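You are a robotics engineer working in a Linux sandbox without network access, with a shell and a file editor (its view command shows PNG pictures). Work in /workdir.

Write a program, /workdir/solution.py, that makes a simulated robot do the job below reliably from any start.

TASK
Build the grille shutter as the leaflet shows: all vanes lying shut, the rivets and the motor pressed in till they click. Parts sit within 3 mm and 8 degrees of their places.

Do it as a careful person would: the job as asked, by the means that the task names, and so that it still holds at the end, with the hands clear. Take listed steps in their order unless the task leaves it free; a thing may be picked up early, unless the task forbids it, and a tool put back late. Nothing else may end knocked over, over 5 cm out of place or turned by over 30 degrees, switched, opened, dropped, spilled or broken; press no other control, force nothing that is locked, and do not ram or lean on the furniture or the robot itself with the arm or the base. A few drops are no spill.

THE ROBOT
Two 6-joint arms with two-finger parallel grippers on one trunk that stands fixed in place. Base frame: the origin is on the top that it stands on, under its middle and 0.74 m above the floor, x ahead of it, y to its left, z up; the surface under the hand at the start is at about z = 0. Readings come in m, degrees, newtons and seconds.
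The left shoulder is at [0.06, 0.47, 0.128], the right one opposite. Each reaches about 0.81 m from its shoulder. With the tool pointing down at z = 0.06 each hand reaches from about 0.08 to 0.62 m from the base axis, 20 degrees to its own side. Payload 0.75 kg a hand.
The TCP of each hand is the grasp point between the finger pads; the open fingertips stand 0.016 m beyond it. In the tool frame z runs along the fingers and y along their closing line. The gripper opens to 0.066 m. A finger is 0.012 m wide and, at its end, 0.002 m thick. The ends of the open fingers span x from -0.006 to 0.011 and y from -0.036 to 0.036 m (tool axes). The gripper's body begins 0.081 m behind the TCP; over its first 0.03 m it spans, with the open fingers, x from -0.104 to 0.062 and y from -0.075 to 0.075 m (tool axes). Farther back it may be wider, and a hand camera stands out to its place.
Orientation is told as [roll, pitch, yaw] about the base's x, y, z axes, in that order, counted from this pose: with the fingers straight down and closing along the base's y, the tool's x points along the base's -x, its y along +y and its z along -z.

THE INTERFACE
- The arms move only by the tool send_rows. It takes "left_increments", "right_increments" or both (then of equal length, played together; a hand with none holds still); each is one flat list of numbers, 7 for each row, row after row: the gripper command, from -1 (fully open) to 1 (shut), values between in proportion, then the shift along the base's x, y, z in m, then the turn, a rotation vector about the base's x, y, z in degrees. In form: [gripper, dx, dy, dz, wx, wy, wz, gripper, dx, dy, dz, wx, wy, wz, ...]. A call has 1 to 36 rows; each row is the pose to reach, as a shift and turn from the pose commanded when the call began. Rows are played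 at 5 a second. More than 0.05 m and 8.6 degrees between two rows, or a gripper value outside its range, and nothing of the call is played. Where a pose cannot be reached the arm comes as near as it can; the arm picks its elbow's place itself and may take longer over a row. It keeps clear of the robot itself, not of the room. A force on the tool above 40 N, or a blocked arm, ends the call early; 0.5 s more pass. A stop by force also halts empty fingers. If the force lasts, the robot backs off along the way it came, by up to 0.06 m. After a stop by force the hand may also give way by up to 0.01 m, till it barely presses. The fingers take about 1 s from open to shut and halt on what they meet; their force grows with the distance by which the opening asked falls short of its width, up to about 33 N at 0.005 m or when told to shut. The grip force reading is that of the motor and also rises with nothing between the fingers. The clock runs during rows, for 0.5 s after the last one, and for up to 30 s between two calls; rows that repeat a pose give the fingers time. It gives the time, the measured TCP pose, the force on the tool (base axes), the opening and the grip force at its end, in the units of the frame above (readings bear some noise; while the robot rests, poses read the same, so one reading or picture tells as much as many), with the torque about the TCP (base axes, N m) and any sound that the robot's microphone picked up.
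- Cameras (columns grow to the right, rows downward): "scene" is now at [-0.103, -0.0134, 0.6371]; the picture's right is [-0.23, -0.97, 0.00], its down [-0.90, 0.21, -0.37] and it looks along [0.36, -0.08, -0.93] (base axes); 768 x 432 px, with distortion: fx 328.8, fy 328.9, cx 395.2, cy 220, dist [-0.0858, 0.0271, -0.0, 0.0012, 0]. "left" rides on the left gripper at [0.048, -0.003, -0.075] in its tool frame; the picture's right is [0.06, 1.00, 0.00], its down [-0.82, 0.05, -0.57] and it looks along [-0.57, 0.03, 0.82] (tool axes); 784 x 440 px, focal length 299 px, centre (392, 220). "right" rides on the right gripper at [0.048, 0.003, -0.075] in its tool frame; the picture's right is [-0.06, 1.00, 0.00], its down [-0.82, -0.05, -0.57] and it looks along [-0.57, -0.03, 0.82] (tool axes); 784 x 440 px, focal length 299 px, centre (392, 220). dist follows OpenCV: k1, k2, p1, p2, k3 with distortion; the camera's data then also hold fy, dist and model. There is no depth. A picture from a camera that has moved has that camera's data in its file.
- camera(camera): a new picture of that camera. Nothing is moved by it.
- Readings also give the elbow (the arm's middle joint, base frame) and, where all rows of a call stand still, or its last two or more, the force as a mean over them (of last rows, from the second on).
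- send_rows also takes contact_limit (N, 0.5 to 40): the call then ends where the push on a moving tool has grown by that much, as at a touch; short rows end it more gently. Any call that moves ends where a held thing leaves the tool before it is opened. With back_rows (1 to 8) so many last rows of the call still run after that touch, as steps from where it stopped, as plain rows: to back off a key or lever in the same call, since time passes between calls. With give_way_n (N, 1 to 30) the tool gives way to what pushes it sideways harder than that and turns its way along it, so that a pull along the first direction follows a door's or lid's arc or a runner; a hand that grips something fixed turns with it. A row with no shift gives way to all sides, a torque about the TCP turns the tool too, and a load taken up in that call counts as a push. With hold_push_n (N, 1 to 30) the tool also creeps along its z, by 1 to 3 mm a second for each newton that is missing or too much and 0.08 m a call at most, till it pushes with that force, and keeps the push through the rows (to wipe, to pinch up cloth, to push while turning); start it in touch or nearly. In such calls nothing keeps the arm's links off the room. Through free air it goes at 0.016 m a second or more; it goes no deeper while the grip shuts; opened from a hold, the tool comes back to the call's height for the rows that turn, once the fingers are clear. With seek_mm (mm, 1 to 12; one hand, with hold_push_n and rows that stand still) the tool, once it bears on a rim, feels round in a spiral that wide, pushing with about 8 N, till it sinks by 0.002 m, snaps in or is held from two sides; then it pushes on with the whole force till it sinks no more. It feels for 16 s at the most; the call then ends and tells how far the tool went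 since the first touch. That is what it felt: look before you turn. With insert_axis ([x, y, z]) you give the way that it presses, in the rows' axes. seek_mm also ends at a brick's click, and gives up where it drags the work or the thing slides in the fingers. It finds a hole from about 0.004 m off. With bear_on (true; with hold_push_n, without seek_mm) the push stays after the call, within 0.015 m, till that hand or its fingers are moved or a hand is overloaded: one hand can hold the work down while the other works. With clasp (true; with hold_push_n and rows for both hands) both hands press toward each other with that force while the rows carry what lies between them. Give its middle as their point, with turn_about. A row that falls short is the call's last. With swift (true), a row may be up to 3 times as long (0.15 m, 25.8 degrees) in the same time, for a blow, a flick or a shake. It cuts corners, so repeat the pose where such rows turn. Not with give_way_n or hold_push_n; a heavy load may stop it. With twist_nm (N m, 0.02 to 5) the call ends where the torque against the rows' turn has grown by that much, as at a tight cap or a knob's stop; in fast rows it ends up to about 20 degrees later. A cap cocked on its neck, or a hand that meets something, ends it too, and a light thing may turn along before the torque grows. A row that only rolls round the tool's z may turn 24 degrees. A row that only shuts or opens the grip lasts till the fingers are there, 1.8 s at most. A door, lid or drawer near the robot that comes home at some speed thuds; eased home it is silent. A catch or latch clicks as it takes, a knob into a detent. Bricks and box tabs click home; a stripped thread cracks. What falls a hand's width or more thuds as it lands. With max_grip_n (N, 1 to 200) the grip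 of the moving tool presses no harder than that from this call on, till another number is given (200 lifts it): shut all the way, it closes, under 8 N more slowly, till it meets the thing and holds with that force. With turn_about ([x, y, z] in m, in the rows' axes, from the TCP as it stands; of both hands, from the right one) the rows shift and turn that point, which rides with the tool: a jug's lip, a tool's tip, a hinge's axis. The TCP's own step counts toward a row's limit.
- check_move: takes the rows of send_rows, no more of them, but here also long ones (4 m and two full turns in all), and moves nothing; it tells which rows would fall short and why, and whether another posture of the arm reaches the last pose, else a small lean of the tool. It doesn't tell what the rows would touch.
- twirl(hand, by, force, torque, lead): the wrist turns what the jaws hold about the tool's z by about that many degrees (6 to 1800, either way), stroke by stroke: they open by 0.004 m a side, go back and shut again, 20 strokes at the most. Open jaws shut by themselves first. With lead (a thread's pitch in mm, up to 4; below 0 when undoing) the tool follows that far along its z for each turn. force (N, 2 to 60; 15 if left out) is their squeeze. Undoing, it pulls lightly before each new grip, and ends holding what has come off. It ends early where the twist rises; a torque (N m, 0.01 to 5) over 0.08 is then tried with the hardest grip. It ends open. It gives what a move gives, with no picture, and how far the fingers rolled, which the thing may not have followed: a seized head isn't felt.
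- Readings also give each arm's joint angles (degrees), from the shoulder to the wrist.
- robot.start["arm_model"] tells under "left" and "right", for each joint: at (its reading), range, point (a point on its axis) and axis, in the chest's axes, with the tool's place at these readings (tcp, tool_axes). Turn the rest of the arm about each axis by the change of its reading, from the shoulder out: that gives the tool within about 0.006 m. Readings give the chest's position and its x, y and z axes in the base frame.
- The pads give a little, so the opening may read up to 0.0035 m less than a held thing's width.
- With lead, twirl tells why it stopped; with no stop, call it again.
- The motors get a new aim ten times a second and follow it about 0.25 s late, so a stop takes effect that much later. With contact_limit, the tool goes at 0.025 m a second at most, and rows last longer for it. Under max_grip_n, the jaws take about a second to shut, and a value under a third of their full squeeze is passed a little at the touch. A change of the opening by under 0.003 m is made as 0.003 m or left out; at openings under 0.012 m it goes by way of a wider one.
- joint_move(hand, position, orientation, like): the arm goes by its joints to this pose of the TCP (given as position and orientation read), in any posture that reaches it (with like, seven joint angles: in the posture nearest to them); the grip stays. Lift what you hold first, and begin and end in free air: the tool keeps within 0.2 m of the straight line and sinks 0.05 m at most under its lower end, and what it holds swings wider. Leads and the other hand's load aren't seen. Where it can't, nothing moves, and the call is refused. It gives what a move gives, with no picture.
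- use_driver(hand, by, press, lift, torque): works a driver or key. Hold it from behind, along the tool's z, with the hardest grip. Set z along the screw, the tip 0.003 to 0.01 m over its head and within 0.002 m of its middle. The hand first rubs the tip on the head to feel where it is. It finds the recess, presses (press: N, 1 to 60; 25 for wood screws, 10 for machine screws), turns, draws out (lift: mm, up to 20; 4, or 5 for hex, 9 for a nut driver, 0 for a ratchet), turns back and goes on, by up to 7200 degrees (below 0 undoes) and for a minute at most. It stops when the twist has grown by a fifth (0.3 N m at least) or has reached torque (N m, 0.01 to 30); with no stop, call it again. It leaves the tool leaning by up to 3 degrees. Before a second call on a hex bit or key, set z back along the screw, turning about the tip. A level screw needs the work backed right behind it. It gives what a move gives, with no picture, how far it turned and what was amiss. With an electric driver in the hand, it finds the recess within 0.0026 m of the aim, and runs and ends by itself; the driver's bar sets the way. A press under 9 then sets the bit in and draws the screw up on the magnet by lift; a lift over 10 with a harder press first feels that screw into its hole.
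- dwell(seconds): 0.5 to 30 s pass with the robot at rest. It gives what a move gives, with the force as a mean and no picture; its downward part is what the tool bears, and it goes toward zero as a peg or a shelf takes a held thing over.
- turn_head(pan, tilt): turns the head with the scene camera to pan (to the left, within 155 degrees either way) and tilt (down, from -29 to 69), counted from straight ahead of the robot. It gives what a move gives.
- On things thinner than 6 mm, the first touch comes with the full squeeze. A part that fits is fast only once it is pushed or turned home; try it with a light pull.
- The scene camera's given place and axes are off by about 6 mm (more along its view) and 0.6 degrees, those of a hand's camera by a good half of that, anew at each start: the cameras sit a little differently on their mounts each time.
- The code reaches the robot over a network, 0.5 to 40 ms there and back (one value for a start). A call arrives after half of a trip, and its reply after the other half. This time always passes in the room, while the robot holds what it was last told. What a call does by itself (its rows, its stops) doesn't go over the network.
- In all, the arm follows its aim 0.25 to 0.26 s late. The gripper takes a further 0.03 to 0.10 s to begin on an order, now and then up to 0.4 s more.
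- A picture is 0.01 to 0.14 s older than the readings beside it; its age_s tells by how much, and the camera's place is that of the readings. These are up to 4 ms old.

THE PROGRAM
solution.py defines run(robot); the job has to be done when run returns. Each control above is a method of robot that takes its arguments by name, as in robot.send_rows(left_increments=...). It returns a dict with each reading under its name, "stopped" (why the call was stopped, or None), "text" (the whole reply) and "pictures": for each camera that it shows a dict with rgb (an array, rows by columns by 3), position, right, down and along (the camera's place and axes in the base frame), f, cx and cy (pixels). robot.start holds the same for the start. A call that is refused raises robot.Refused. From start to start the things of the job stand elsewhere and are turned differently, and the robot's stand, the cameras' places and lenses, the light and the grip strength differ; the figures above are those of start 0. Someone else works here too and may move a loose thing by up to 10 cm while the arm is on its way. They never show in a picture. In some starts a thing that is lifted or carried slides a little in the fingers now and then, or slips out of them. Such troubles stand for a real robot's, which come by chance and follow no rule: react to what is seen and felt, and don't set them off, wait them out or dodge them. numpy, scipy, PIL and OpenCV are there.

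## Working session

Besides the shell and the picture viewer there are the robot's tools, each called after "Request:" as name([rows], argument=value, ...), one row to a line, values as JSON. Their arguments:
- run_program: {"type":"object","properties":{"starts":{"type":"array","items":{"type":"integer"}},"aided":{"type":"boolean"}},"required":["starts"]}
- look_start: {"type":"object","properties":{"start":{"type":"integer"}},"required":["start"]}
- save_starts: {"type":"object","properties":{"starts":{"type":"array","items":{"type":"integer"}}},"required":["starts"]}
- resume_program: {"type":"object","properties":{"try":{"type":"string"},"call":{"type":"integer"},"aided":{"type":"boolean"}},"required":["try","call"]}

Start 0 reads:
time: 0.0
left_position: [0.3361, 0.1075, 0.2111]
left_orientation: [0.9, 0.8, -0.3]
left_force: [-0.6, -0.1, 0.1]
left_moment: [0.01, -0.01, 0.0]
left_grip_width: 0.066
left_grasp_force: 0.0
left_joint angles: [52.7, 20.5, 0.0, 65.2, 0.1, 95.6, 52.3]
left_elbow: [0.1569, 0.342, 0.388]
right_position: [0.3076, -0.1736, 0.2672]
right_orientation: [-0.8, 0.6, 0.2]
right_force: [0.1, 0.1, -0.4]
right_moment: [0.02, 0.0, 0.0]
right_grip_width: 0.066
right_grasp_force: 0.1
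right_joint angles: [50.1, 6.5, 0.0, 74.3, 0.0, 100.2, 49.9]
right_elbow: [0.1199, -0.3981, 0.4191]
chest position: [0.0001, 0.0001, 0.128]
chest axes: [[1.0, 0.0004, 0.0], [-0.0004, 1.0, 0.0], [0.0, 0.0, 1.0]]
head pan, tilt: [-13.2, 68.3]
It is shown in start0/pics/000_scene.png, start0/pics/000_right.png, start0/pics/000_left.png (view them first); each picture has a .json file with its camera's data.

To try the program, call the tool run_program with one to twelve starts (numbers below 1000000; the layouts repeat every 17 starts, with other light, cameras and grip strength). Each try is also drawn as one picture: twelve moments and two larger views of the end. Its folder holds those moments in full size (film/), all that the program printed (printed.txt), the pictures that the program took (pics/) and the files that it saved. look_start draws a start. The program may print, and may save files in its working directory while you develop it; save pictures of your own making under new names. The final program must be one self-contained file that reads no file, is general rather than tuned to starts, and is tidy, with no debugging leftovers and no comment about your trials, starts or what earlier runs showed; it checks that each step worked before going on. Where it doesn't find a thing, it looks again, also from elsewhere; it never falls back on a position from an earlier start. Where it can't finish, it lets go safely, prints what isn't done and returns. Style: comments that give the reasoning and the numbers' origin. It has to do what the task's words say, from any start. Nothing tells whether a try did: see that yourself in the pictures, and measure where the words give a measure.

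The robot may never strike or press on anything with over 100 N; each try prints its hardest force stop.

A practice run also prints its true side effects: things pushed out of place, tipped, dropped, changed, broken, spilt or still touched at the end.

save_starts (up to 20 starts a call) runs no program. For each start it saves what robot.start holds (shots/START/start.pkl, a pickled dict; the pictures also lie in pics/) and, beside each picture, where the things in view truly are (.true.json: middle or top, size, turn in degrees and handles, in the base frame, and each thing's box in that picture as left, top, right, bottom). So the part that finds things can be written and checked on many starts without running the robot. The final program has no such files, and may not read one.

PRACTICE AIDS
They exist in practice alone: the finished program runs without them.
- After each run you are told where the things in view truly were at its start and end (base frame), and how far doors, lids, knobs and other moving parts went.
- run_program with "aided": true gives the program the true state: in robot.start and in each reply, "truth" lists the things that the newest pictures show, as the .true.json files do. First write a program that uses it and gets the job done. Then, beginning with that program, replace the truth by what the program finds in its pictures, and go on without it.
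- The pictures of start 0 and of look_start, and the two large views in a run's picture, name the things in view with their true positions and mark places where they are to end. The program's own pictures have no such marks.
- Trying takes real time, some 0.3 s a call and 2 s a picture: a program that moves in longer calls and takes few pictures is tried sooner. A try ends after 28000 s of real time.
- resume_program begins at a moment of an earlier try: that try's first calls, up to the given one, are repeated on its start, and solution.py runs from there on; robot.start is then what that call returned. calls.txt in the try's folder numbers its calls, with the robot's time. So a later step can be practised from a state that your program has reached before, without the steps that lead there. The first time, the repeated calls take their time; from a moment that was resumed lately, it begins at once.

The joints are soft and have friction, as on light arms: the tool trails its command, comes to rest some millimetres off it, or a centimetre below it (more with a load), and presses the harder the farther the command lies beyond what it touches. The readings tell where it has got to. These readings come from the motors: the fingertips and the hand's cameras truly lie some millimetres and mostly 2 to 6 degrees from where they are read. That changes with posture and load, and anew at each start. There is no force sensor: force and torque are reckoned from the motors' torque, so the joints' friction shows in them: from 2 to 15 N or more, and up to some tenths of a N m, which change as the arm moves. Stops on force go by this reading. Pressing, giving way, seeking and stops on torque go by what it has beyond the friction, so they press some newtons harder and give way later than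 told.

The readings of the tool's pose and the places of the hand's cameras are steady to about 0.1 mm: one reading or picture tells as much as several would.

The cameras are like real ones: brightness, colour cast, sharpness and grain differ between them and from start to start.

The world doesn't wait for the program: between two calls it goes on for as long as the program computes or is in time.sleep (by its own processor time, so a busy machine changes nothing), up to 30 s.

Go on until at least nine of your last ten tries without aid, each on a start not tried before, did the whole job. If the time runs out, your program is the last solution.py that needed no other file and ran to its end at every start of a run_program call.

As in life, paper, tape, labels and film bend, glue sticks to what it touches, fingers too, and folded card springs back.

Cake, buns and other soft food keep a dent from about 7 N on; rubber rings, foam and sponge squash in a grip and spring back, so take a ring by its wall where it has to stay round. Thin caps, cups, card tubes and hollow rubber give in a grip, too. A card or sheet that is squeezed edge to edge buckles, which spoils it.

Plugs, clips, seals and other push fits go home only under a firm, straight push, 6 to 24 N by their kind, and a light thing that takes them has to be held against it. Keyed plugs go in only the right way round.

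```bash
cd /workdir; ls -laR . | head -60; for f in start0/pics/*.json; do echo $f; cat $f; echo; done; nproc; free -g; python -V
```

```text
.:
total 16
drwxr-xr-x  4 agent agent 4096 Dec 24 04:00 .
drwxr-xr-x 22 root  root  4096 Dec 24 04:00 ..
drwxr-xr-x  2 agent agent 4096 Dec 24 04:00 pics
drwxr-xr-x  3 agent agent 4096 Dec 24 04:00 start0

./pics:
total 8
drwxr-xr-x 2 agent agent 4096 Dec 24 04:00 .
drwxr-xr-x 4 agent agent 4096 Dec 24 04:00 ..

./start0:
total 12
drwxr-xr-x 3 agent agent 4096 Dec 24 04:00 .
drwxr-xr-x 4 agent agent 4096 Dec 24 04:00 ..
drwxr-xr-x 2 agent agent 4096 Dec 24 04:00 pics

./start0/pics:
total 1460
drwxr-xr-x 2 agent agent   4096 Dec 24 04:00 .
drwxr-xr-x 3 agent agent   4096 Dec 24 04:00 ..
-rw-r--r-- 1 agent agent    198 Jan  1  1970 000_left.json
-rw-r--r-- 1 agent agent 522082 Jan  1  1970 000_left.png
-rw-r--r-- 1 agent agent    201 Jan  1  1970 000_right.json
-rw-r--r-- 1 agent agent 521176 Jan  1  1970 000_right.png
-rw-r--r-- 1 agent agent    276 Jan  1  1970 000_scene.json
-rw-r--r-- 1 agent agent 423919 Jan  1  1970 000_scene.png
start0/pics/000_left.json
{"position": [0.2884, 0.1043, 0.2859], "right": [-0.0544, 0.9984, 0.0156], "down": [0.8246, 0.0361, 0.5644], "along": [0.5629, 0.0436, -0.8253], "f": 298.8, "cx": 392.0, "cy": 220.0, "age_s": 0.033}
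start0/pics/000_right.json
{"position": [0.2602, -0.1701, 0.3415], "right": [0.0557, 0.9983, -0.0152], "down": [0.8228, -0.0373, 0.5672], "along": [0.5656, -0.0441, -0.8235], "f": 298.8, "cx": 392.0, "cy": 220.0, "age_s": 0.034}
start0/pics/000_scene.json
{"position": [-0.103, -0.0134, 0.6371], "right": [-0.2283, -0.9736, 0.0], "down": [-0.9048, 0.2122, -0.3691], "along": [0.3593, -0.0843, -0.9294], "f": 328.8, "cx": 395.2, "cy": 220.0, "fy": 328.9, "dist": [-0.0858, 0.0271, -0.0, 0.0012, 0], "model": "radial", "age_s": 0.033}
2
               total        used        free      shared  buff/cache   available
Mem:               3           0           3           0           0           3
Swap:              0           0           0
Python 3.13.15
```

View /workdir/start0/pics/000_scene.png

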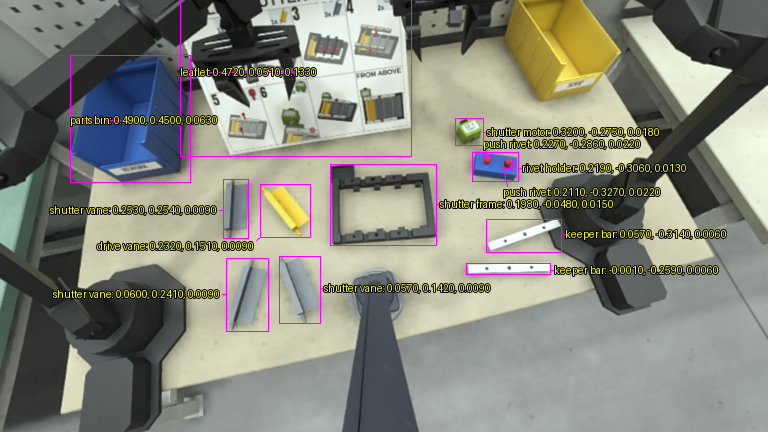

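View /workdir/start0/pics/000_right.png

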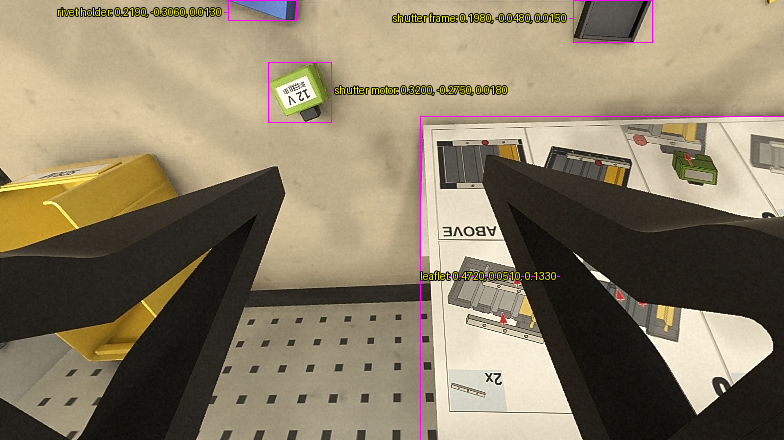

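View /workdir/start0/pics/000_left.png

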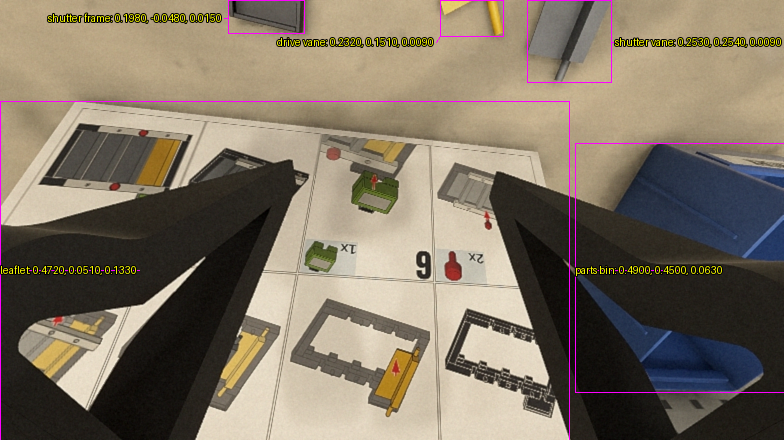

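Request:
save_starts(starts=[0,1,2,3,4,5,6,7,8,9,10,11,12,13,14,15,16])

```text
shots/0: start.pkl, pics/000_scene.true.json, pics/000_right.true.json, pics/000_left.true.json
shots/1: start.pkl, pics/000_scene.true.json, pics/000_right.true.json, pics/000_left.true.json
shots/2: start.pkl, pics/000_scene.true.json, pics/000_right.true.json, pics/000_left.true.json
shots/3: start.pkl, pics/000_scene.true.json, pics/000_right.true.json, pics/000_left.true.json
shots/4: start.pkl, pics/000_scene.true.json, pics/000_right.true.json, pics/000_left.true.json
shots/5: start.pkl, pics/000_scene.true.json, pics/000_right.true.json, pics/000_left.true.json
shots/6: start.pkl, pics/000_scene.true.json, pics/000_right.true.json, pics/000_left.true.json
shots/7: start.pkl, pics/000_scene.true.json, pics/000_right.true.json, pics/000_left.true.json
shots/8: start.pkl, pics/000_scene.true.json, pics/000_right.true.json, pics/000_left.true.json
shots/9: start.pkl, pics/000_scene.true.json, pics/000_right.true.json, pics/000_left.true.json
shots/10: start.pkl, pics/000_scene.true.json, pics/000_right.true.json, pics/000_left.true.json
shots/11: start.pkl, pics/000_scene.true.json, pics/000_right.true.json, pics/000_left.true.json
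shots/12: start.pkl, pics/000_scene.true.json, pics/000_right.true.json, pics/000_left.true.json
shots/13: start.pkl, pics/000_scene.true.json, pics/000_right.true.json, pics/000_left.true.json
shots/14: start.pkl, pics/000_scene.true.json, pics/000_right.true.json, pics/000_left.true.json
shots/15: start.pkl, pics/000_scene.true.json, pics/000_right.true.json, pics/000_left.true.json
shots/16: start.pkl, pics/000_scene.true.json, pics/000_right.true.json, pics/000_left.true.json
```

Request:
look_start(start=1)

```text
time: 0.0
left_position: [0.3434, 0.0809, 0.2337]
left_orientation: [1.0, 0.8, -0.4]
left_force: [0.2, -0.3, 0.0]
left_moment: [-0.02, -0.04, 0.03]
left_grip_width: 0.066
left_grasp_force: 0.1
left_joint angles: [53.9, 28.1, 0.0, 48.6, 0.1, 104.5, 53.5]
left_elbow: [0.1741, 0.3132, 0.365]
right_position: [0.3582, -0.2137, 0.2332]
right_orientation: [-0.8, 0.9, 0.3]
right_force: [0.8, -0.7, 0.1]
right_moment: [0.04, 0.01, 0.01]
right_grip_width: 0.066
right_grasp_force: 0.1
right_joint angles: [40.7, 7.4, 0.0, 79.7, 0.0, 94.1, 40.3]
right_elbow: [0.1339, -0.4061, 0.4181]
chest position: [-0.0001, -0.0001, 0.128]
chest axes: [[1.0, 0.0, 0.0], [0.0, 1.0, 0.0], [0.0, 0.0, 1.0]]
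head pan, tilt: [4.8, 68.8]
pictures: runs/002_start1/pics/000_scene.png, runs/002_start1/pics/000_right.png, runs/002_start1/pics/000_left.png
```

```bash
cd /workdir; cat shots/0/pics/000_scene.true.json; echo; python -c "
import pickle,pprint
d=pickle.load(open('shots/0/start.pkl','rb'))
for k,v in d.items():
    if k=='pictures':
        for c,p in v.items(): print(c,{a:(b if a!='rgb' else b.shape) for a,b in p.items()})
    else: print(k, repr(v))
"; pip list 2>/dev/null; which gcc g++ cc
```

```text
{"time_s": 0.0, "things": [{"name": "shutter frame", "centre": [0.198, -0.048, 0.015], "size": [0.21, 0.18, 0.029], "yaw": -98.0, "tilt": 0, "foot_top_z": [0.0, 0.029], "box": [330, 164, 436, 245]}, {"name": "drive vane", "centre": [0.232, 0.151, 0.009], "size": [0.042, 0.152, 0.018], "yaw": -62.0, "tilt": 0, "foot_top_z": [0.0, 0.018], "box": [260, 184, 310, 237]}, {"name": "shutter vane", "centre": [0.253, 0.254, 0.009], "size": [0.042, 0.138, 0.018], "yaw": -95.0, "tilt": 0, "foot_top_z": [0.0, 0.018], "box": [223, 179, 248, 238]}, {"name": "shutter vane", "centre": [0.057, 0.142, 0.009], "size": [0.042, 0.138, 0.018], "yaw": -77.0, "tilt": 0, "foot_top_z": [0.0, 0.018], "box": [279, 256, 320, 323]}, {"name": "shutter vane", "centre": [0.06, 0.241, 0.009], "size": [0.042, 0.138, 0.018], "yaw": -112.0, "tilt": 0, "foot_top_z": [0.0, 0.018], "box": [226, 258, 268, 331]}, {"name": "keeper bar", "centre": [0.057, -0.314, 0.006], "size": [0.16, 0.016, 0.012], "yaw": -84.0, "tilt": 0, "foot_top_z": [0.0, 0.012], "box": [486, 219, 561, 252]}, {"name": "keeper bar", "centre": [-0.001, -0.259, 0.006], "size": [0.16, 0.016, 0.012], "yaw": -102.0, "tilt": 0, "foot_top_z": [0.0, 0.012], "box": [466, 263, 550, 274]}, {"name": "push rivet", "centre": [0.227, -0.286, 0.022], "size":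 [0.016, 0.016, 0.032], "yaw": -112.0, "tilt": 0, "foot_top_z": [0.006, 0.038], "box": [483, 156, 491, 165]}, {"name": "push rivet", "centre": [0.211, -0.327, 0.022], "size": [0.016, 0.016, 0.032], "yaw": -112.0, "tilt": 0, "foot_top_z": [0.006, 0.038], "box": [503, 159, 512, 168]}, {"name": "shutter motor", "centre": [0.32, -0.275, 0.018], "size": [0.044, 0.046, 0.036], "yaw": -75.0, "tilt": 0, "foot_top_z": [0.0, 0.036], "box": [455, 118, 483, 145]}, {"name": "leaflet", "centre": [0.472, 0.051, 0.133], "size": [0.42, 0.193, 0.265], "yaw": -93.0, "tilt": 0, "foot_top_z": [0.0, 0.265], "box": [180, -14, 411, 156]}, {"name": "rivet holder", "centre": [0.219, -0.306, 0.013], "size": [0.09, 0.045, 0.026], "yaw": -112.0, "tilt": 0, "foot_top_z": [0.0, 0.026], "box": [472, 152, 518, 181]}, {"name": "parts bin", "centre": [0.49, 0.45, 0.063], "size": [0.15, 0.235, 0.125], "yaw": -93.0, "tilt": 0, "foot_top_z": [0.0, 0.125], "handles": [[0.375, 0.456, 0.065]], "box": [70, 55, 190, 182]}]}
stopped None
text 'time: 0.0\nleft_position: [0.3361, 0.1075, 0.2111]\nleft_orientation: [0.9, 0.8, -0.3]\nleft_force: [-0.6, -0.1, 0.1]\nleft_moment: [0.01, -0.01, 0.0]\nleft_grip_width: 0.066\nleft_grasp_force: 0.0\nleft_joint angles: [52.7, 20.5, 0.0, 65.2, 0.1, 95.6, 52.3]\nleft_elbow: [0.1569, 0.342, 0.388]\nright_position: [0.3076, -0.1736, 0.2672]\nright_orientation: [-0.8, 0.6, 0.2]\nright_force: [0.1, 0.1, -0.4]\nright_moment: [0.02, 0.0, 0.0]\nright_grip_width: 0.066\nright_grasp_force: 0.1\nright_joint angles: [50.1, 6.5, 0.0, 74.3, 0.0, 100.2, 49.9]\nright_elbow: [0.1199, -0.3981, 0.4191]\nchest position: [0.0001, 0.0001, 0.128]\nchest axes: [[1.0, 0.0004, 0.0], [-0.0004, 1.0, 0.0], [0.0, 0.0, 1.0]]\nhead pan, tilt: [-13.2, 68.3]'
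time 0.0
left_position [0.3361, 0.1075, 0.2111]
left_orientation [0.9, 0.8, -0.3]
left_force [-0.6, -0.1, 0.1]
left_moment [0.01, -0.01, 0.0]
left_grip_width 0.066
left_grasp_force 0.0
left_joint angles [52.7, 20.5, 0.0, 65.2, 0.1, 95.6, 52.3]
left_elbow [0.1569, 0.342, 0.388]
right_position [0.3076, -0.1736, 0.2672]
right_orientation [-0.8, 0.6, 0.2]
right_force [0.1, 0.1, -0.4]
right_moment [0.02, 0.0, 0.0]
right_grip_width 0.066
right_grasp_force 0.1
right_joint angles [50.1, 6.5, 0.0, 74.3, 0.0, 100.2, 49.9]
right_elbow [0.1199, -0.3981, 0.4191]
chest position [0.0001, 0.0001, 0.128]
chest axes [[1.0, 0.0004, 0.0], [-0.0004, 1.0, 0.0], [0.0, 0.0, 1.0]]
head pan, tilt [-13.2, 68.3]
scene {'position': array([-0.103 , -0.0134,  0.6371]), 'right': array([-0.2283, -0.9736,  0.    ]), 'down': array([-0.9048,  0.2122, -0.3691]), 'along': array([ 0.3593, -0.0843, -0.9294]), 'f': 328.8, 'cx': 395.2, 'cy': 220.0, 'fy': 328.9, 'dist': array([-0.0858,  0.0271, -0.    ,  0.0012,  0.    ]), 'model': 'radial', 'age_s': 0.033, 'rgb': (432, 768, 3)}
right {'position': array([ 0.2602, -0.1701,  0.3415]), 'right': array([ 0.0557,  0.9983, -0.0152]), 'down': array([ 0.8228, -0.0373,  0.5672]), 'along': array([ 0.5656, -0.0441, -0.8235]), 'f': 298.8, 'cx': 392.0, 'cy': 220.0, 'age_s': 0.034, 'rgb': (440, 784, 3)}
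left {'position': array([0.2884, 0.1043, 0.2859]), 'right': array([-0.0544,  0.9984,  0.0156]), 'down': array([0.8246, 0.0361, 0.5644]), 'along': array([ 0.5629,  0.0436, -0.8253]), 'f': 298.8, 'cx': 392.0, 'cy': 220.0, 'age_s': 0.033, 'rgb': (440, 784, 3)}
arm_model {'left': {'at': [52.66, 20.52, 0.0, 65.16, 0.11, 95.56, 52.27], 'range': [[-175.0, 175.0], [-104.0, 70.0], [0.0, 0.0], [2.0, 178.0], [-175.0, 175.0], [-105.0, 126.0], [-175.0, 175.0]], 'point': [[0.06, 0.47, -0.048], [0.06, 0.47, 0.0], [0.06, 0.47, 0.0], [0.1576, 0.342, 0.2601], [0.2786, 0.1835, 0.2752], [0.339, 0.1042, 0.2827], [0.3375, 0.1059, 0.178]], 'axis': [[0.0, 0.0, -1.0], [0.7951, 0.6065, 0.0], [0.0, 0.0, 0.0], [0.7951, 0.6065, 0.0], [-0.6048, 0.7928, -0.0752], [0.7952, 0.6064, -0.0019], [0.0148, -0.0162, 0.9998]], 'slides': [False, False, False, False, False, False, False], 'tcp': [0.3362, 0.1074, 0.083], 'tool_axes': [[-0.9999, 0.0061, 0.0141], [0.0064, 0.9999, 0.0161], [-0.014, 0.0162, -0.9998]]}, 'right': {'at': [50.14, 6.53, 0.0, 74.32, 0.02, 100.16, 49.9], 'range': [[-175.0, 175.0], [-104.0, 70.0], [0.0, 0.0], [2.0, 178.0], [-175.0, 175.0], [-105.0, 126.0], [-175.0, 175.0]], 'point': [[0.06, -0.47, -0.048], [0.06, -0.47, 0.0], [0.06, -0.47, 0.0], [0.1198, -0.3984, 0.2913], [0.2464, -0.2468, 0.3231], [0.3096, -0.171, 0.339], [0.3084, -0.1724, 0.2343]], 'axis': [[0.0, 0.0, 1.0], [-0.7676, 0.6409, 0.0], [0.0, 0.0, 0.0], [-0.7676, 0.6409, 0.0], [0.6328, 0.7579, 0.159], [-0.7677, 0.6409, 0.0004], [-0.0116, -0.0133, -0.9998]], 'slides': [False, False, False, False, False, False, False], 'tcp': [0.3074, -0.1737, 0.1393], 'tool_axes': [[-0.9999, -0.0034, 0.0109], [-0.0035, 0.9999, -0.0133], [-0.0108, -0.0133, -0.9999]]}}which: no gcc in (/usr/local/sbin:/usr/local/bin:/usr/sbin:/usr/bin:/sbin:/bin)
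which: no g++ in (/usr/local/sbin:/usr/local/bin:/usr/sbin:/usr/bin:/sbin:/bin)
which: no cc in (/usr/local/sbin:/usr/local/bin:/usr/sbin:/usr/bin:/sbin:/bin)
```

View /workdir/runs/002_start1/pics/000_scene.png

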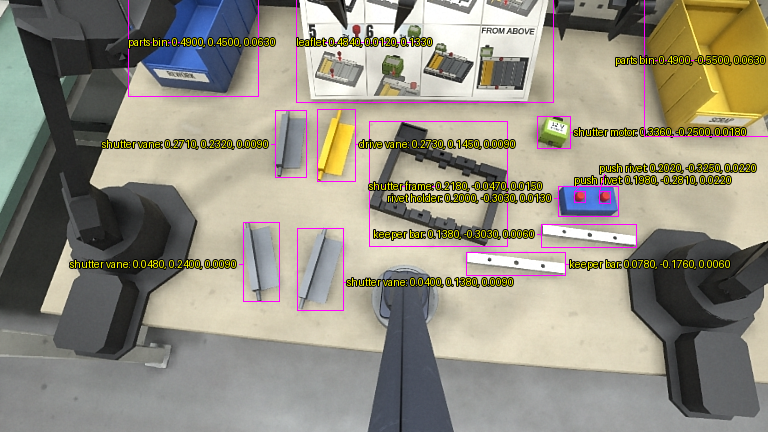

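```bash
cd /workdir; mkdir -p dev; python -c "
import pickle,json,numpy as np,cv2
ims=[]
for s in range(17):
    d=pickle.load(open(f'shots/{s}/start.pkl','rb'))
    im=d['pictures']['scene']['rgb'][:,:,::-1].copy()
    cv2.putText(im,str(s),(10,420),0,1.2,(0,0,255),2)
    ims.append(im)
    t=json.load(open(f'shots/{s}/pics/000_scene.true.json'))
    print('---',s,d['head pan, tilt'],d['left_position'],d['right_position'],d['chest position'],d['pictures']['scene']['position'],d['pictures']['scene']['f'],d['pictures']['left']['f'],d['pictures']['right']['f'], d['arm_model']['left']['point'][0])
    for x in t['things']: print('   ',x['name'],x['centre'],x['yaw'],x['size'],x['tilt'])
ims.append(ims[0]*0)
for k in range(3):
    cv2.imwrite(f'dev/m{k}.png',np.vstack([np.hstack(ims[6*k+2*i:6*k+2*i+2]) for i in range(3)]))
"; python -c "
import numpy,scipy,cv2,PIL;print(numpy.__version__,scipy.__version__,cv2.__version__,PIL.__version__)
import pkgutil;print(sorted(m.name for m in pkgutil.iter_modules() if 'site-packages' in str(m.module_finder)))"
```

```text
--- 0 [-13.2, 68.3] [0.3361, 0.1075, 0.2111] [0.3076, -0.1736, 0.2672] [0.0001, 0.0001, 0.128] [-0.103  -0.0134  0.6371] 328.8 298.8 298.8 [0.06, 0.47, -0.048]
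    shutter frame [0.198, -0.048, 0.015] -98.0 [0.21, 0.18, 0.029] 0
    drive vane [0.232, 0.151, 0.009] -62.0 [0.042, 0.152, 0.018] 0
    shutter vane [0.253, 0.254, 0.009] -95.0 [0.042, 0.138, 0.018] 0
    shutter vane [0.057, 0.142, 0.009] -77.0 [0.042, 0.138, 0.018] 0
    shutter vane [0.06, 0.241, 0.009] -112.0 [0.042, 0.138, 0.018] 0
    keeper bar [0.057, -0.314, 0.006] -84.0 [0.16, 0.016, 0.012] 0
    keeper bar [-0.001, -0.259, 0.006] -102.0 [0.16, 0.016, 0.012] 0
    push rivet [0.227, -0.286, 0.022] -112.0 [0.016, 0.016, 0.032] 0
    push rivet [0.211, -0.327, 0.022] -112.0 [0.016, 0.016, 0.032] 0
    shutter motor [0.32, -0.275, 0.018] -75.0 [0.044, 0.046, 0.036] 0
    leaflet [0.472, 0.051, 0.133] -93.0 [0.42, 0.193, 0.265] 0
    rivet holder [0.219, -0.306, 0.013] -112.0 [0.09, 0.045, 0.026] 0
    parts bin [0.49, 0.45, 0.063] -93.0 [0.15, 0.235, 0.125] 0
--- 1 [4.8, 68.8] [0.3434, 0.0809, 0.2337] [0.3582, -0.2137, 0.2332] [-0.0001, -0.0001, 0.128] [-0.1022  0.0049  0.6367] 403.6 298.8 298.8 [0.06, 0.47, -0.048]
    shutter frame [0.218, -0.047, 0.015] -104.0 [0.21, 0.18, 0.029] 0
    drive vane [0.273, 0.145, 0.009] -96.0 [0.042, 0.152, 0.018] 0
    shutter vane [0.271, 0.232, 0.009] -85.0 [0.042, 0.138, 0.018] 0
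    shutter vane [0.04, 0.138, 0.009] -98.0 [0.042, 0.138, 0.018] 0
    shutter vane [0.048, 0.24, 0.009] -69.0 [0.042, 0.138, 0.018] 0
    keeper bar [0.078, -0.176, 0.006] -92.0 [0.16, 0.016, 0.012] 0
    keeper bar [0.138, -0.303, 0.006] -92.0 [0.16, 0.016, 0.012] 0
    push rivet [0.198, -0.281, 0.022] -85.0 [0.016, 0.016, 0.032] 0
    push rivet [0.202, -0.325, 0.022] -85.0 [0.016, 0.016, 0.032] 0
    shutter motor [0.336, -0.25, 0.018] -104.0 [0.044, 0.046, 0.036] 0
    leaflet [0.484, 0.012, 0.133] -85.0 [0.42, 0.193, 0.265] 0
    rivet holder [0.2, -0.303, 0.013] -85.0 [0.09, 0.045, 0.026] 0
    parts bin [0.49, -0.55, 0.063] -87.0 [0.15, 0.235, 0.125] 0
    parts bin [0.49, 0.45, 0.063] -93.0 [0.15, 0.235, 0.125] 0
--- 2 [-13.2, 66.5] [0.347, 0.0574, 0.2098] [0.2984, -0.1906, 0.2814] [0.0003, 0.0001, 0.128] [-0.1005 -0.014   0.639 ] 329.6 298.8 298.8 [0.06, 0.47, -0.048]
    shutter frame [0.207, -0.071, 0.015] -93.0 [0.21, 0.18, 0.029] 0
    drive vane [0.287, 0.12, 0.009] -115.0 [0.042, 0.152, 0.018] 0
    shutter vane [0.294, 0.248, 0.009] -102.0 [0.042, 0.138, 0.018] 0
    shutter vane [0.015, 0.156, 0.009] -80.0 [0.042, 0.138, 0.018] 0
    shutter vane [0.027, 0.248, 0.009] -77.0 [0.042, 0.138, 0.018] 0
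    keeper bar [0.004, -0.309, 0.006] -56.0 [0.16, 0.016, 0.012] 0
    keeper bar [0.136, -0.283, 0.006] -79.0 [0.16, 0.016, 0.012] 0
    push rivet [0.209, -0.23, 0.022] -81.0 [0.016, 0.016, 0.032] 0
    push rivet [0.216, -0.273, 0.022] -81.0 [0.016, 0.016, 0.032] 0
    shutter motor [0.338, -0.273, 0.018] -76.0 [0.044, 0.046, 0.036] 0
    leaflet [0.495, -0.14, 0.133] -89.0 [0.42, 0.193, 0.265] 0
    rivet holder [0.213, -0.251, 0.013] -81.0 [0.09, 0.045, 0.026] 0
    parts bin [0.49, 0.45, 0.063] -93.0 [0.15, 0.235, 0.125] 0
--- 3 [-21.4, 68.8] [0.344, 0.0745, 0.21] [0.316, -0.1553, 0.2116] [-0.0001, 0.0, 0.128] [-0.106  -0.0212  0.6367] 331.1 298.8 298.8 [0.06, 0.47, -0.048]
    shutter frame [0.222, -0.038, 0.015] -112.0 [0.21, 0.18, 0.029] 0
    drive vane [0.234, 0.138, 0.009] -96.0 [0.042, 0.152, 0.018] 0
    shutter vane [0.303, 0.228, 0.009] -84.0 [0.042, 0.138, 0.018] 0
    shutter vane [0.023, 0.153, 0.009] -87.0 [0.042, 0.138, 0.018] 0
    shutter vane [0.124, 0.274, 0.009] -123.0 [0.042, 0.138, 0.018] 0
    keeper bar [0.013, -0.241, 0.006] -116.0 [0.16, 0.016, 0.012] 0
    keeper bar [0.138, -0.28, 0.006] -83.0 [0.16, 0.016, 0.012] 0
    push rivet [0.207, -0.277, 0.022] -74.0 [0.016, 0.016, 0.032] 0
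    push rivet [0.218, -0.32, 0.022] -74.0 [0.016, 0.016, 0.032] 0
    shutter motor [0.286, -0.239, 0.018] -92.0 [0.044, 0.046, 0.036] 0
    leaflet [0.47, -0.078, 0.133] -93.0 [0.42, 0.193, 0.265] 0
    rivet holder [0.213, -0.298, 0.013] -74.0 [0.09, 0.045, 0.026] 0
    parts bin [0.49, 0.45, 0.063] -93.0 [0.15, 0.235, 0.125] 0
--- 4 [20.1, 62.2] [0.268, 0.2324, 0.3344] [0.3402, -0.0853, 0.2105] [-0.0001, -0.0, 0.128] [-0.0972  0.023   0.6438] 292.5 298.8 298.8 [0.06, 0.47, -0.048]
    shutter frame [0.218, 0.041, 0.015] -75.0 [0.21, 0.18, 0.029] 0
    drive vane [0.326, 0.259, 0.009] -84.0 [0.042, 0.152, 0.018] 0
    shutter vane [0.342, 0.348, 0.009] -72.0 [0.042, 0.138, 0.018] 0
    shutter vane [0.011, 0.126, 0.009] -89.0 [0.042, 0.138, 0.018] 0
    shutter vane [0.048, 0.242, 0.009] -115.0 [0.042, 0.138, 0.018] 0
    keeper bar [-0.005, -0.183, 0.006] -114.0 [0.16, 0.016, 0.012] 0
    keeper bar [0.136, -0.19, 0.006] -117.0 [0.16, 0.016, 0.012] 0
    push rivet [0.231, -0.152, 0.022] -76.0 [0.016, 0.016, 0.032] 0
    push rivet [0.242, -0.194, 0.022] -76.0 [0.016, 0.016, 0.032] 0
    shutter motor [0.311, -0.194, 0.018] -97.0 [0.044, 0.046, 0.036] 0
    leaflet [0.478, -0.051, 0.133] -95.0 [0.42, 0.193, 0.265] 0
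    rivet holder [0.237, -0.173, 0.013] -76.0 [0.09, 0.045, 0.026] 0
    parts bin [0.49, -0.45, 0.063] -87.0 [0.15, 0.235, 0.125] 0
--- 5 [-13.8, 64.2] [0.2827, 0.0572, 0.2609] [0.3105, -0.1671, 0.2385] [-0.0003, -0.0001, 0.1281] [-0.0976 -0.0154  0.6415] 351.3 298.8 298.8 [0.06, 0.47, -0.048]
    shutter frame [0.192, -0.033, 0.015] -72.0 [0.21, 0.18, 0.029] 0
    drive vane [0.25, 0.147, 0.009] -83.0 [0.042, 0.152, 0.018] 0
    shutter vane [0.328, 0.245, 0.009] -81.0 [0.042, 0.138, 0.018] 0
    shutter vane [0.051, 0.171, 0.009] -93.0 [0.042, 0.138, 0.018] 0
    shutter vane [0.016, 0.261, 0.009] -110.0 [0.042, 0.138, 0.018] 0
    keeper bar [-0.013, -0.293, 0.006] -100.0 [0.16, 0.016, 0.012] 0
    keeper bar [0.102, -0.28, 0.006] -119.0 [0.16, 0.016, 0.012] 0
    push rivet [0.202, -0.287, 0.022] -95.0 [0.016, 0.016, 0.032] 0
    push rivet [0.199, -0.331, 0.022] -95.0 [0.016, 0.016, 0.032] 0
    shutter motor [0.282, -0.253, 0.018] -87.0 [0.044, 0.046, 0.036] 0
    leaflet [0.472, -0.054, 0.133] -93.0 [0.42, 0.193, 0.265] 0
    rivet holder [0.201, -0.309, 0.013] -95.0 [0.09, 0.045, 0.026] 0
--- 6 [-13.1, 68.8] [0.3516, 0.0254, 0.2097] [0.3297, -0.257, 0.2611] [-0.0001, -0.0001, 0.128] [-0.1035 -0.0132  0.6367] 401.1 298.8 298.8 [0.06, 0.47, -0.048]
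    shutter frame [0.178, -0.076, 0.015] -101.0 [0.21, 0.18, 0.029] 0
    drive vane [0.251, 0.13, 0.009] -90.0 [0.042, 0.152, 0.018] 0
    shutter vane [0.229, 0.251, 0.009] -123.0 [0.042, 0.138, 0.018] 0
    shutter vane [0.027, 0.129, 0.009] -108.0 [0.042, 0.138, 0.018] 0
    shutter vane [0.048, 0.261, 0.009] -86.0 [0.042, 0.138, 0.018] 0
    keeper bar [0.007, -0.298, 0.006] -65.0 [0.16, 0.016, 0.012] 0
    keeper bar [0.102, -0.327, 0.006] -99.0 [0.16, 0.016, 0.012] 0
    push rivet [0.223, -0.262, 0.022] -114.0 [0.016, 0.016, 0.032] 0
    push rivet [0.206, -0.302, 0.022] -114.0 [0.016, 0.016, 0.032] 0
    shutter motor [0.331, -0.212, 0.018] -78.0 [0.044, 0.046, 0.036] 0
    leaflet [0.486, -0.071, 0.133] -86.0 [0.42, 0.193, 0.265] 0
    rivet holder [0.214, -0.282, 0.013] -114.0 [0.09, 0.045, 0.026] 0
    parts bin [0.49, -0.55, 0.063] -87.0 [0.15, 0.235, 0.125] 0
--- 7 [11.0, 62.9] [0.3388, 0.0962, 0.2107] [0.289, -0.2042, 0.2974] [-0.0001, 0.0001, 0.1278] [-0.0952  0.0125  0.6431] 369.2 298.8 298.8 [0.06, 0.47, -0.048]
    shutter frame [0.198, -0.036, 0.015] -113.0 [0.21, 0.18, 0.029] 0
    drive vane [0.269, 0.165, 0.009] -107.0 [0.042, 0.152, 0.018] 0
    shutter vane [0.245, 0.28, 0.009] -69.0 [0.042, 0.138, 0.018] 0
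    shutter vane [0.09, 0.151, 0.009] -80.0 [0.042, 0.138, 0.018] 0
    shutter vane [0.025, 0.24, 0.009] -80.0 [0.042, 0.138, 0.018] 0
    keeper bar [0.032, -0.272, 0.006] -98.0 [0.16, 0.016, 0.012] 0
    keeper bar [0.092, -0.277, 0.006] -100.0 [0.16, 0.016, 0.012] 0
    push rivet [0.187, -0.29, 0.022] -63.0 [0.016, 0.016, 0.032] 0
    push rivet [0.207, -0.329, 0.022] -63.0 [0.016, 0.016, 0.032] 0
    shutter motor [0.293, -0.295, 0.018] -73.0 [0.044, 0.046, 0.036] 0
    leaflet [0.471, 0.005, 0.133] -90.0 [0.42, 0.193, 0.265] 0
    rivet holder [0.197, -0.31, 0.013] -63.0 [0.09, 0.045, 0.026] 0
    parts bin [0.49, 0.45, 0.063] -93.0 [0.15, 0.235, 0.125] 0
--- 8 [-11.8, 66.3] [0.3455, 0.0699, 0.2105] [0.3056, -0.177, 0.262] [-0.0, 0.0001, 0.1282] [-0.0999 -0.0126  0.6392] 316.9 298.8 298.8 [0.06, 0.47, -0.048]
    shutter frame [0.18, -0.068, 0.015] -84.0 [0.21, 0.18, 0.029] 0
    drive vane [0.179, 0.144, 0.009] -90.0 [0.042, 0.152, 0.018] 0
    shutter vane [0.278, 0.271, 0.009] -85.0 [0.042, 0.138, 0.018] 0
    shutter vane [0.016, 0.151, 0.009] -88.0 [0.042, 0.138, 0.018] 0
    shutter vane [0.064, 0.283, 0.009] -74.0 [0.042, 0.138, 0.018] 0
    keeper bar [-0.002, -0.286, 0.006] -102.0 [0.16, 0.016, 0.012] 0
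    keeper bar [0.115, -0.322, 0.006] -79.0 [0.16, 0.016, 0.012] 0
    push rivet [0.213, -0.277, 0.022] -116.0 [0.016, 0.016, 0.032] 0
    push rivet [0.194, -0.316, 0.022] -116.0 [0.016, 0.016, 0.032] 0
    shutter motor [0.308, -0.272, 0.018] -115.0 [0.044, 0.046, 0.036] 0
    leaflet [0.469, 0.037, 0.133] -91.0 [0.42, 0.193, 0.265] 0
    rivet holder [0.204, -0.296, 0.013] -116.0 [0.09, 0.045, 0.026] 0
    parts bin [0.49, 0.45, 0.063] -93.0 [0.15, 0.235, 0.125] 0
--- 9 [-3.2, 63.2] [0.3692, 0.1946, 0.2112] [0.3689, -0.1937, 0.2118] [0.0, -0.0002, 0.1281] [-0.0946 -0.0037  0.6426] 350.0 298.8 298.8 [0.06, 0.47, -0.048]
    shutter frame [0.171, -0.016, 0.015] -91.0 [0.21, 0.18, 0.029] 0
    drive vane [0.26, 0.15, 0.009] -78.0 [0.042, 0.152, 0.018] 0
    shutter vane [0.226, 0.279, 0.009] -104.0 [0.042, 0.138, 0.018] 0
    shutter vane [0.039, 0.156, 0.009] -87.0 [0.042, 0.138, 0.018] 0
    shutter vane [0.063, 0.266, 0.009] -116.0 [0.042, 0.138, 0.018] 0
    keeper bar [0.01, -0.284, 0.006] -69.0 [0.16, 0.016, 0.012] 0
    keeper bar [0.104, -0.244, 0.006] -103.0 [0.16, 0.016, 0.012] 0
    push rivet [0.185, -0.249, 0.022] -89.0 [0.016, 0.016, 0.032] 0
    push rivet [0.185, -0.293, 0.022] -89.0 [0.016, 0.016, 0.032] 0
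    shutter motor [0.333, -0.297, 0.018] -74.0 [0.044, 0.046, 0.036] 0
    leaflet [0.468, 0.028, 0.133] -89.0 [0.42, 0.193, 0.265] 0
    rivet holder [0.185, -0.271, 0.013] -89.0 [0.09, 0.045, 0.026] 0
    parts bin [0.49, 0.45, 0.063] -93.0 [0.15, 0.235, 0.125] 0
    parts bin [0.49, -0.55, 0.063] -87.0 [0.15, 0.235, 0.125] 0
--- 10 [10.6, 68.0] [0.3787, 0.1747, 0.2111] [0.3699, -0.1917, 0.2115] [-0.0002, 0.0001, 0.128] [-0.1019  0.0109  0.6375] 402.6 298.8 298.8 [0.06, 0.47, -0.048]
    shutter frame [0.21, -0.015, 0.015] -84.0 [0.21, 0.18, 0.029] 0
    drive vane [0.312, 0.178, 0.009] -94.0 [0.042, 0.152, 0.018] 0
    shutter vane [0.295, 0.254, 0.009] -79.0 [0.042, 0.138, 0.018] 0
    shutter vane [0.051, 0.167, 0.009] -97.0 [0.042, 0.138, 0.018] 0
    shutter vane [0.034, 0.268, 0.009] -77.0 [0.042, 0.138, 0.018] 0
    keeper bar [-0.039, -0.175, 0.006] -98.0 [0.16, 0.016, 0.012] 0
    keeper bar [0.1, -0.23, 0.006] -114.0 [0.16, 0.016, 0.012] 0
    push rivet [0.199, -0.223, 0.022] -74.0 [0.016, 0.016, 0.032] 0
    push rivet [0.211, -0.265, 0.022] -74.0 [0.016, 0.016, 0.032] 0
    shutter motor [0.304, -0.297, 0.018] -81.0 [0.044, 0.046, 0.036] 0
    leaflet [0.472, -0.123, 0.133] -97.0 [0.42, 0.193, 0.265] 0
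    rivet holder [0.205, -0.244, 0.013] -74.0 [0.09, 0.045, 0.026] 0
    parts bin [0.49, 0.45, 0.063] -93.0 [0.15, 0.235, 0.125] 0
    parts bin [0.49, -0.55, 0.063] -87.0 [0.15, 0.235, 0.125] 0
--- 11 [3.1, 64.7] [0.2864, 0.0146, 0.2092] [0.312, -0.2789, 0.2918] [-0.0001, 0.0001, 0.1281] [-0.0965  0.0034  0.641 ] 397.9 298.8 298.8 [0.06, 0.47, -0.048]
    shutter frame [0.189, -0.074, 0.015] -93.0 [0.21, 0.18, 0.029] 0
    drive vane [0.239, 0.147, 0.009] -56.0 [0.042, 0.152, 0.018] 0
    shutter vane [0.226, 0.285, 0.009] -109.0 [0.042, 0.138, 0.018] 0
    shutter vane [0.03, 0.12, 0.009] -104.0 [0.042, 0.138, 0.018] 0
    shutter vane [0.026, 0.233, 0.009] -109.0 [0.042, 0.138, 0.018] 0
    keeper bar [0.042, -0.212, 0.006] -91.0 [0.16, 0.016, 0.012] 0
    keeper bar [0.116, -0.323, 0.006] -95.0 [0.16, 0.016, 0.012] 0
    push rivet [0.183, -0.267, 0.022] -84.0 [0.016, 0.016, 0.032] 0
    push rivet [0.188, -0.311, 0.022] -84.0 [0.016, 0.016, 0.032] 0
    shutter motor [0.28, -0.313, 0.018] -55.0 [0.044, 0.046, 0.036] 0
    leaflet [0.486, -0.135, 0.133] -85.0 [0.42, 0.193, 0.265] 0
    rivet holder [0.185, -0.289, 0.013] -84.0 [0.09, 0.045, 0.026] 0
    parts bin [0.49, -0.55, 0.063] -87.0 [0.15, 0.235, 0.125] 0
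--- 12 [4.0, 65.2] [0.3289, 0.1258, 0.2106] [0.3246, -0.1356, 0.2111] [0.0001, 0.0003, 0.1281] [-0.0973  0.0044  0.6404] 370.0 298.8 298.8 [0.06, 0.47, -0.048]
    shutter frame [0.189, -0.02, 0.015] -92.0 [0.21, 0.18, 0.029] 0
    drive vane [0.229, 0.153, 0.009] -88.0 [0.042, 0.152, 0.018] 0
    shutter vane [0.267, 0.27, 0.009] -109.0 [0.042, 0.138, 0.018] 0
    shutter vane [0.024, 0.137, 0.009] -94.0 [0.042, 0.138, 0.018] 0
    shutter vane [0.085, 0.255, 0.009] -62.0 [0.042, 0.138, 0.018] 0
    keeper bar [0.043, -0.224, 0.006] -103.0 [0.16, 0.016, 0.012] 0
    keeper bar [0.127, -0.227, 0.006] -93.0 [0.16, 0.016, 0.012] 0
    push rivet [0.227, -0.231, 0.022] -105.0 [0.016, 0.016, 0.032] 0
    push rivet [0.216, -0.273, 0.022] -105.0 [0.016, 0.016, 0.032] 0
    shutter motor [0.303, -0.286, 0.018] -69.0 [0.044, 0.046, 0.036] 0
    leaflet [0.475, -0.1, 0.133] -97.0 [0.42, 0.193, 0.265] 0
    rivet holder [0.221, -0.252, 0.013] -105.0 [0.09, 0.045, 0.026] 0
    parts bin [0.49, 0.45, 0.063] -93.0 [0.15, 0.235, 0.125] 0
--- 13 [-15.2, 67.7] [0.379, 0.1742, 0.2113] [0.312, -0.1648, 0.2548] [-0.0001, -0.0001, 0.128] [-0.1026 -0.0156  0.6377] 319.2 298.8 298.8 [0.06, 0.47, -0.048]
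    shutter frame [0.2, -0.035, 0.015] -121.0 [0.21, 0.18, 0.029] 0
    drive vane [0.216, 0.174, 0.009] -91.0 [0.042, 0.152, 0.018] 0
    shutter vane [0.289, 0.271, 0.009] -63.0 [0.042, 0.138, 0.018] 0
    shutter vane [0.038, 0.166, 0.009] -91.0 [0.042, 0.138, 0.018] 0
    shutter vane [0.103, 0.247, 0.009] -90.0 [0.042, 0.138, 0.018] 0
    keeper bar [-0.012, -0.305, 0.006] -107.0 [0.16, 0.016, 0.012] 0
    keeper bar [0.109, -0.271, 0.006] -96.0 [0.16, 0.016, 0.012] 0
    push rivet [0.205, -0.223, 0.022] -95.0 [0.016, 0.016, 0.032] 0
    push rivet [0.202, -0.267, 0.022] -95.0 [0.016, 0.016, 0.032] 0
    shutter motor [0.284, -0.255, 0.018] -68.0 [0.044, 0.046, 0.036] 0
    leaflet [0.467, -0.016, 0.133] -86.0 [0.42, 0.193, 0.265] 0
    rivet holder [0.203, -0.245, 0.013] -95.0 [0.09, 0.045, 0.026] 0
    parts bin [0.49, 0.45, 0.063] -93.0 [0.15, 0.235, 0.125] 0
--- 14 [-7.0, 68.4] [0.3388, 0.099, 0.2374] [0.3137, -0.1605, 0.2629] [-0.0001, 0.0, 0.1279] [-0.1019 -0.0072  0.637 ] 394.8 298.8 298.8 [0.06, 0.47, -0.048]
    shutter frame [0.156, 0.002, 0.015] -92.0 [0.21, 0.18, 0.029] 0
    drive vane [0.257, 0.197, 0.009] -98.0 [0.042, 0.152, 0.018] 0
    shutter vane [0.232, 0.281, 0.009] -87.0 [0.042, 0.138, 0.018] 0
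    shutter vane [0.082, 0.167, 0.009] -96.0 [0.042, 0.138, 0.018] 0
    shutter vane [0.058, 0.282, 0.009] -101.0 [0.042, 0.138, 0.018] 0
    keeper bar [0.005, -0.21, 0.006] -94.0 [0.16, 0.016, 0.012] 0
    keeper bar [0.069, -0.312, 0.006] -71.0 [0.16, 0.016, 0.012] 0
    push rivet [0.199, -0.292, 0.022] -72.0 [0.016, 0.016, 0.032] 0
    push rivet [0.213, -0.334, 0.022] -72.0 [0.016, 0.016, 0.032] 0
    shutter motor [0.289, -0.233, 0.018] -96.0 [0.044, 0.046, 0.036] 0
    leaflet [0.487, -0.112, 0.133] -95.0 [0.42, 0.193, 0.265] 0
    rivet holder [0.206, -0.313, 0.013] -72.0 [0.09, 0.045, 0.026] 0
    parts bin [0.49, 0.45, 0.063] -93.0 [0.15, 0.235, 0.125] 0
--- 15 [-18.2, 68.8] [0.3328, 0.1147, 0.211] [0.2912, -0.2006, 0.2832] [0.0, 0.0001, 0.128] [-0.1048 -0.0181  0.6367] 306.1 298.8 298.8 [0.06, 0.47, -0.048]
    shutter frame [0.193, -0.017, 0.015] -79.0 [0.21, 0.18, 0.029] 0
    drive vane [0.239, 0.167, 0.009] -89.0 [0.042, 0.152, 0.018] 0
    shutter vane [0.234, 0.251, 0.009] -83.0 [0.042, 0.138, 0.018] 0
    shutter vane [0.01, 0.17, 0.009] -86.0 [0.042, 0.138, 0.018] 0
    shutter vane [0.029, 0.27, 0.009] -72.0 [0.042, 0.138, 0.018] 0
    keeper bar [-0.033, -0.167, 0.006] -93.0 [0.16, 0.016, 0.012] 0
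    keeper bar [0.049, -0.308, 0.006] -82.0 [0.16, 0.016, 0.012] 0
    push rivet [0.188, -0.273, 0.022] -100.0 [0.016, 0.016, 0.032] 0
    push rivet [0.181, -0.316, 0.022] -100.0 [0.016, 0.016, 0.032] 0
    shutter motor [0.286, -0.221, 0.018] -81.0 [0.044, 0.046, 0.036] 0
    leaflet [0.494, 0.054, 0.133] -94.0 [0.42, 0.193, 0.265] 0
    rivet holder [0.185, -0.294, 0.013] -100.0 [0.09, 0.045, 0.026] 0
    parts bin [0.49, 0.45, 0.063] -93.0 [0.15, 0.235, 0.125] 0
--- 16 [-3.3, 64.8] [0.3468, 0.0615, 0.2105] [0.383, -0.3133, 0.2373] [-0.0, -0.0001, 0.1279] [-0.0966 -0.0037  0.6409] 349.5 298.8 298.8 [0.06, 0.47, -0.048]
    shutter frame [0.207, -0.08, 0.015] -87.0 [0.21, 0.18, 0.029] 0
    drive vane [0.274, 0.11, 0.009] -97.0 [0.042, 0.152, 0.018] 0
    shutter vane [0.294, 0.251, 0.009] -92.0 [0.042, 0.138, 0.018] 0
    shutter vane [0.012, 0.117, 0.009] -54.0 [0.042, 0.138, 0.018] 0
    shutter vane [0.11, 0.274, 0.009] -84.0 [0.042, 0.138, 0.018] 0
    keeper bar [-0.014, -0.245, 0.006] -81.0 [0.16, 0.016, 0.012] 0
    keeper bar [0.102, -0.296, 0.006] -95.0 [0.16, 0.016, 0.012] 0
    push rivet [0.22, -0.299, 0.022] -122.0 [0.016, 0.016, 0.032] 0
    push rivet [0.197, -0.337, 0.022] -122.0 [0.016, 0.016, 0.032] 0
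    shutter motor [0.298, -0.294, 0.018] -100.0 [0.044, 0.046, 0.036] 0
    leaflet [0.488, -0.127, 0.133] -95.0 [0.42, 0.193, 0.265] 0
    rivet holder [0.209, -0.318, 0.013] -122.0 [0.09, 0.045, 0.026] 0
    parts bin [0.49, -0.55, 0.063] -87.0 [0.15, 0.235, 0.125] 0
2.3.5 1.16.1 4.12.0 12.3.0
['OpenGL', 'PIL', 'absl', 'etils', 'fsspec', 'glfw', 'importlib_resources', 'mujoco', 'numpy', 'scipy', 'typing_extensions', 'zipp']
```

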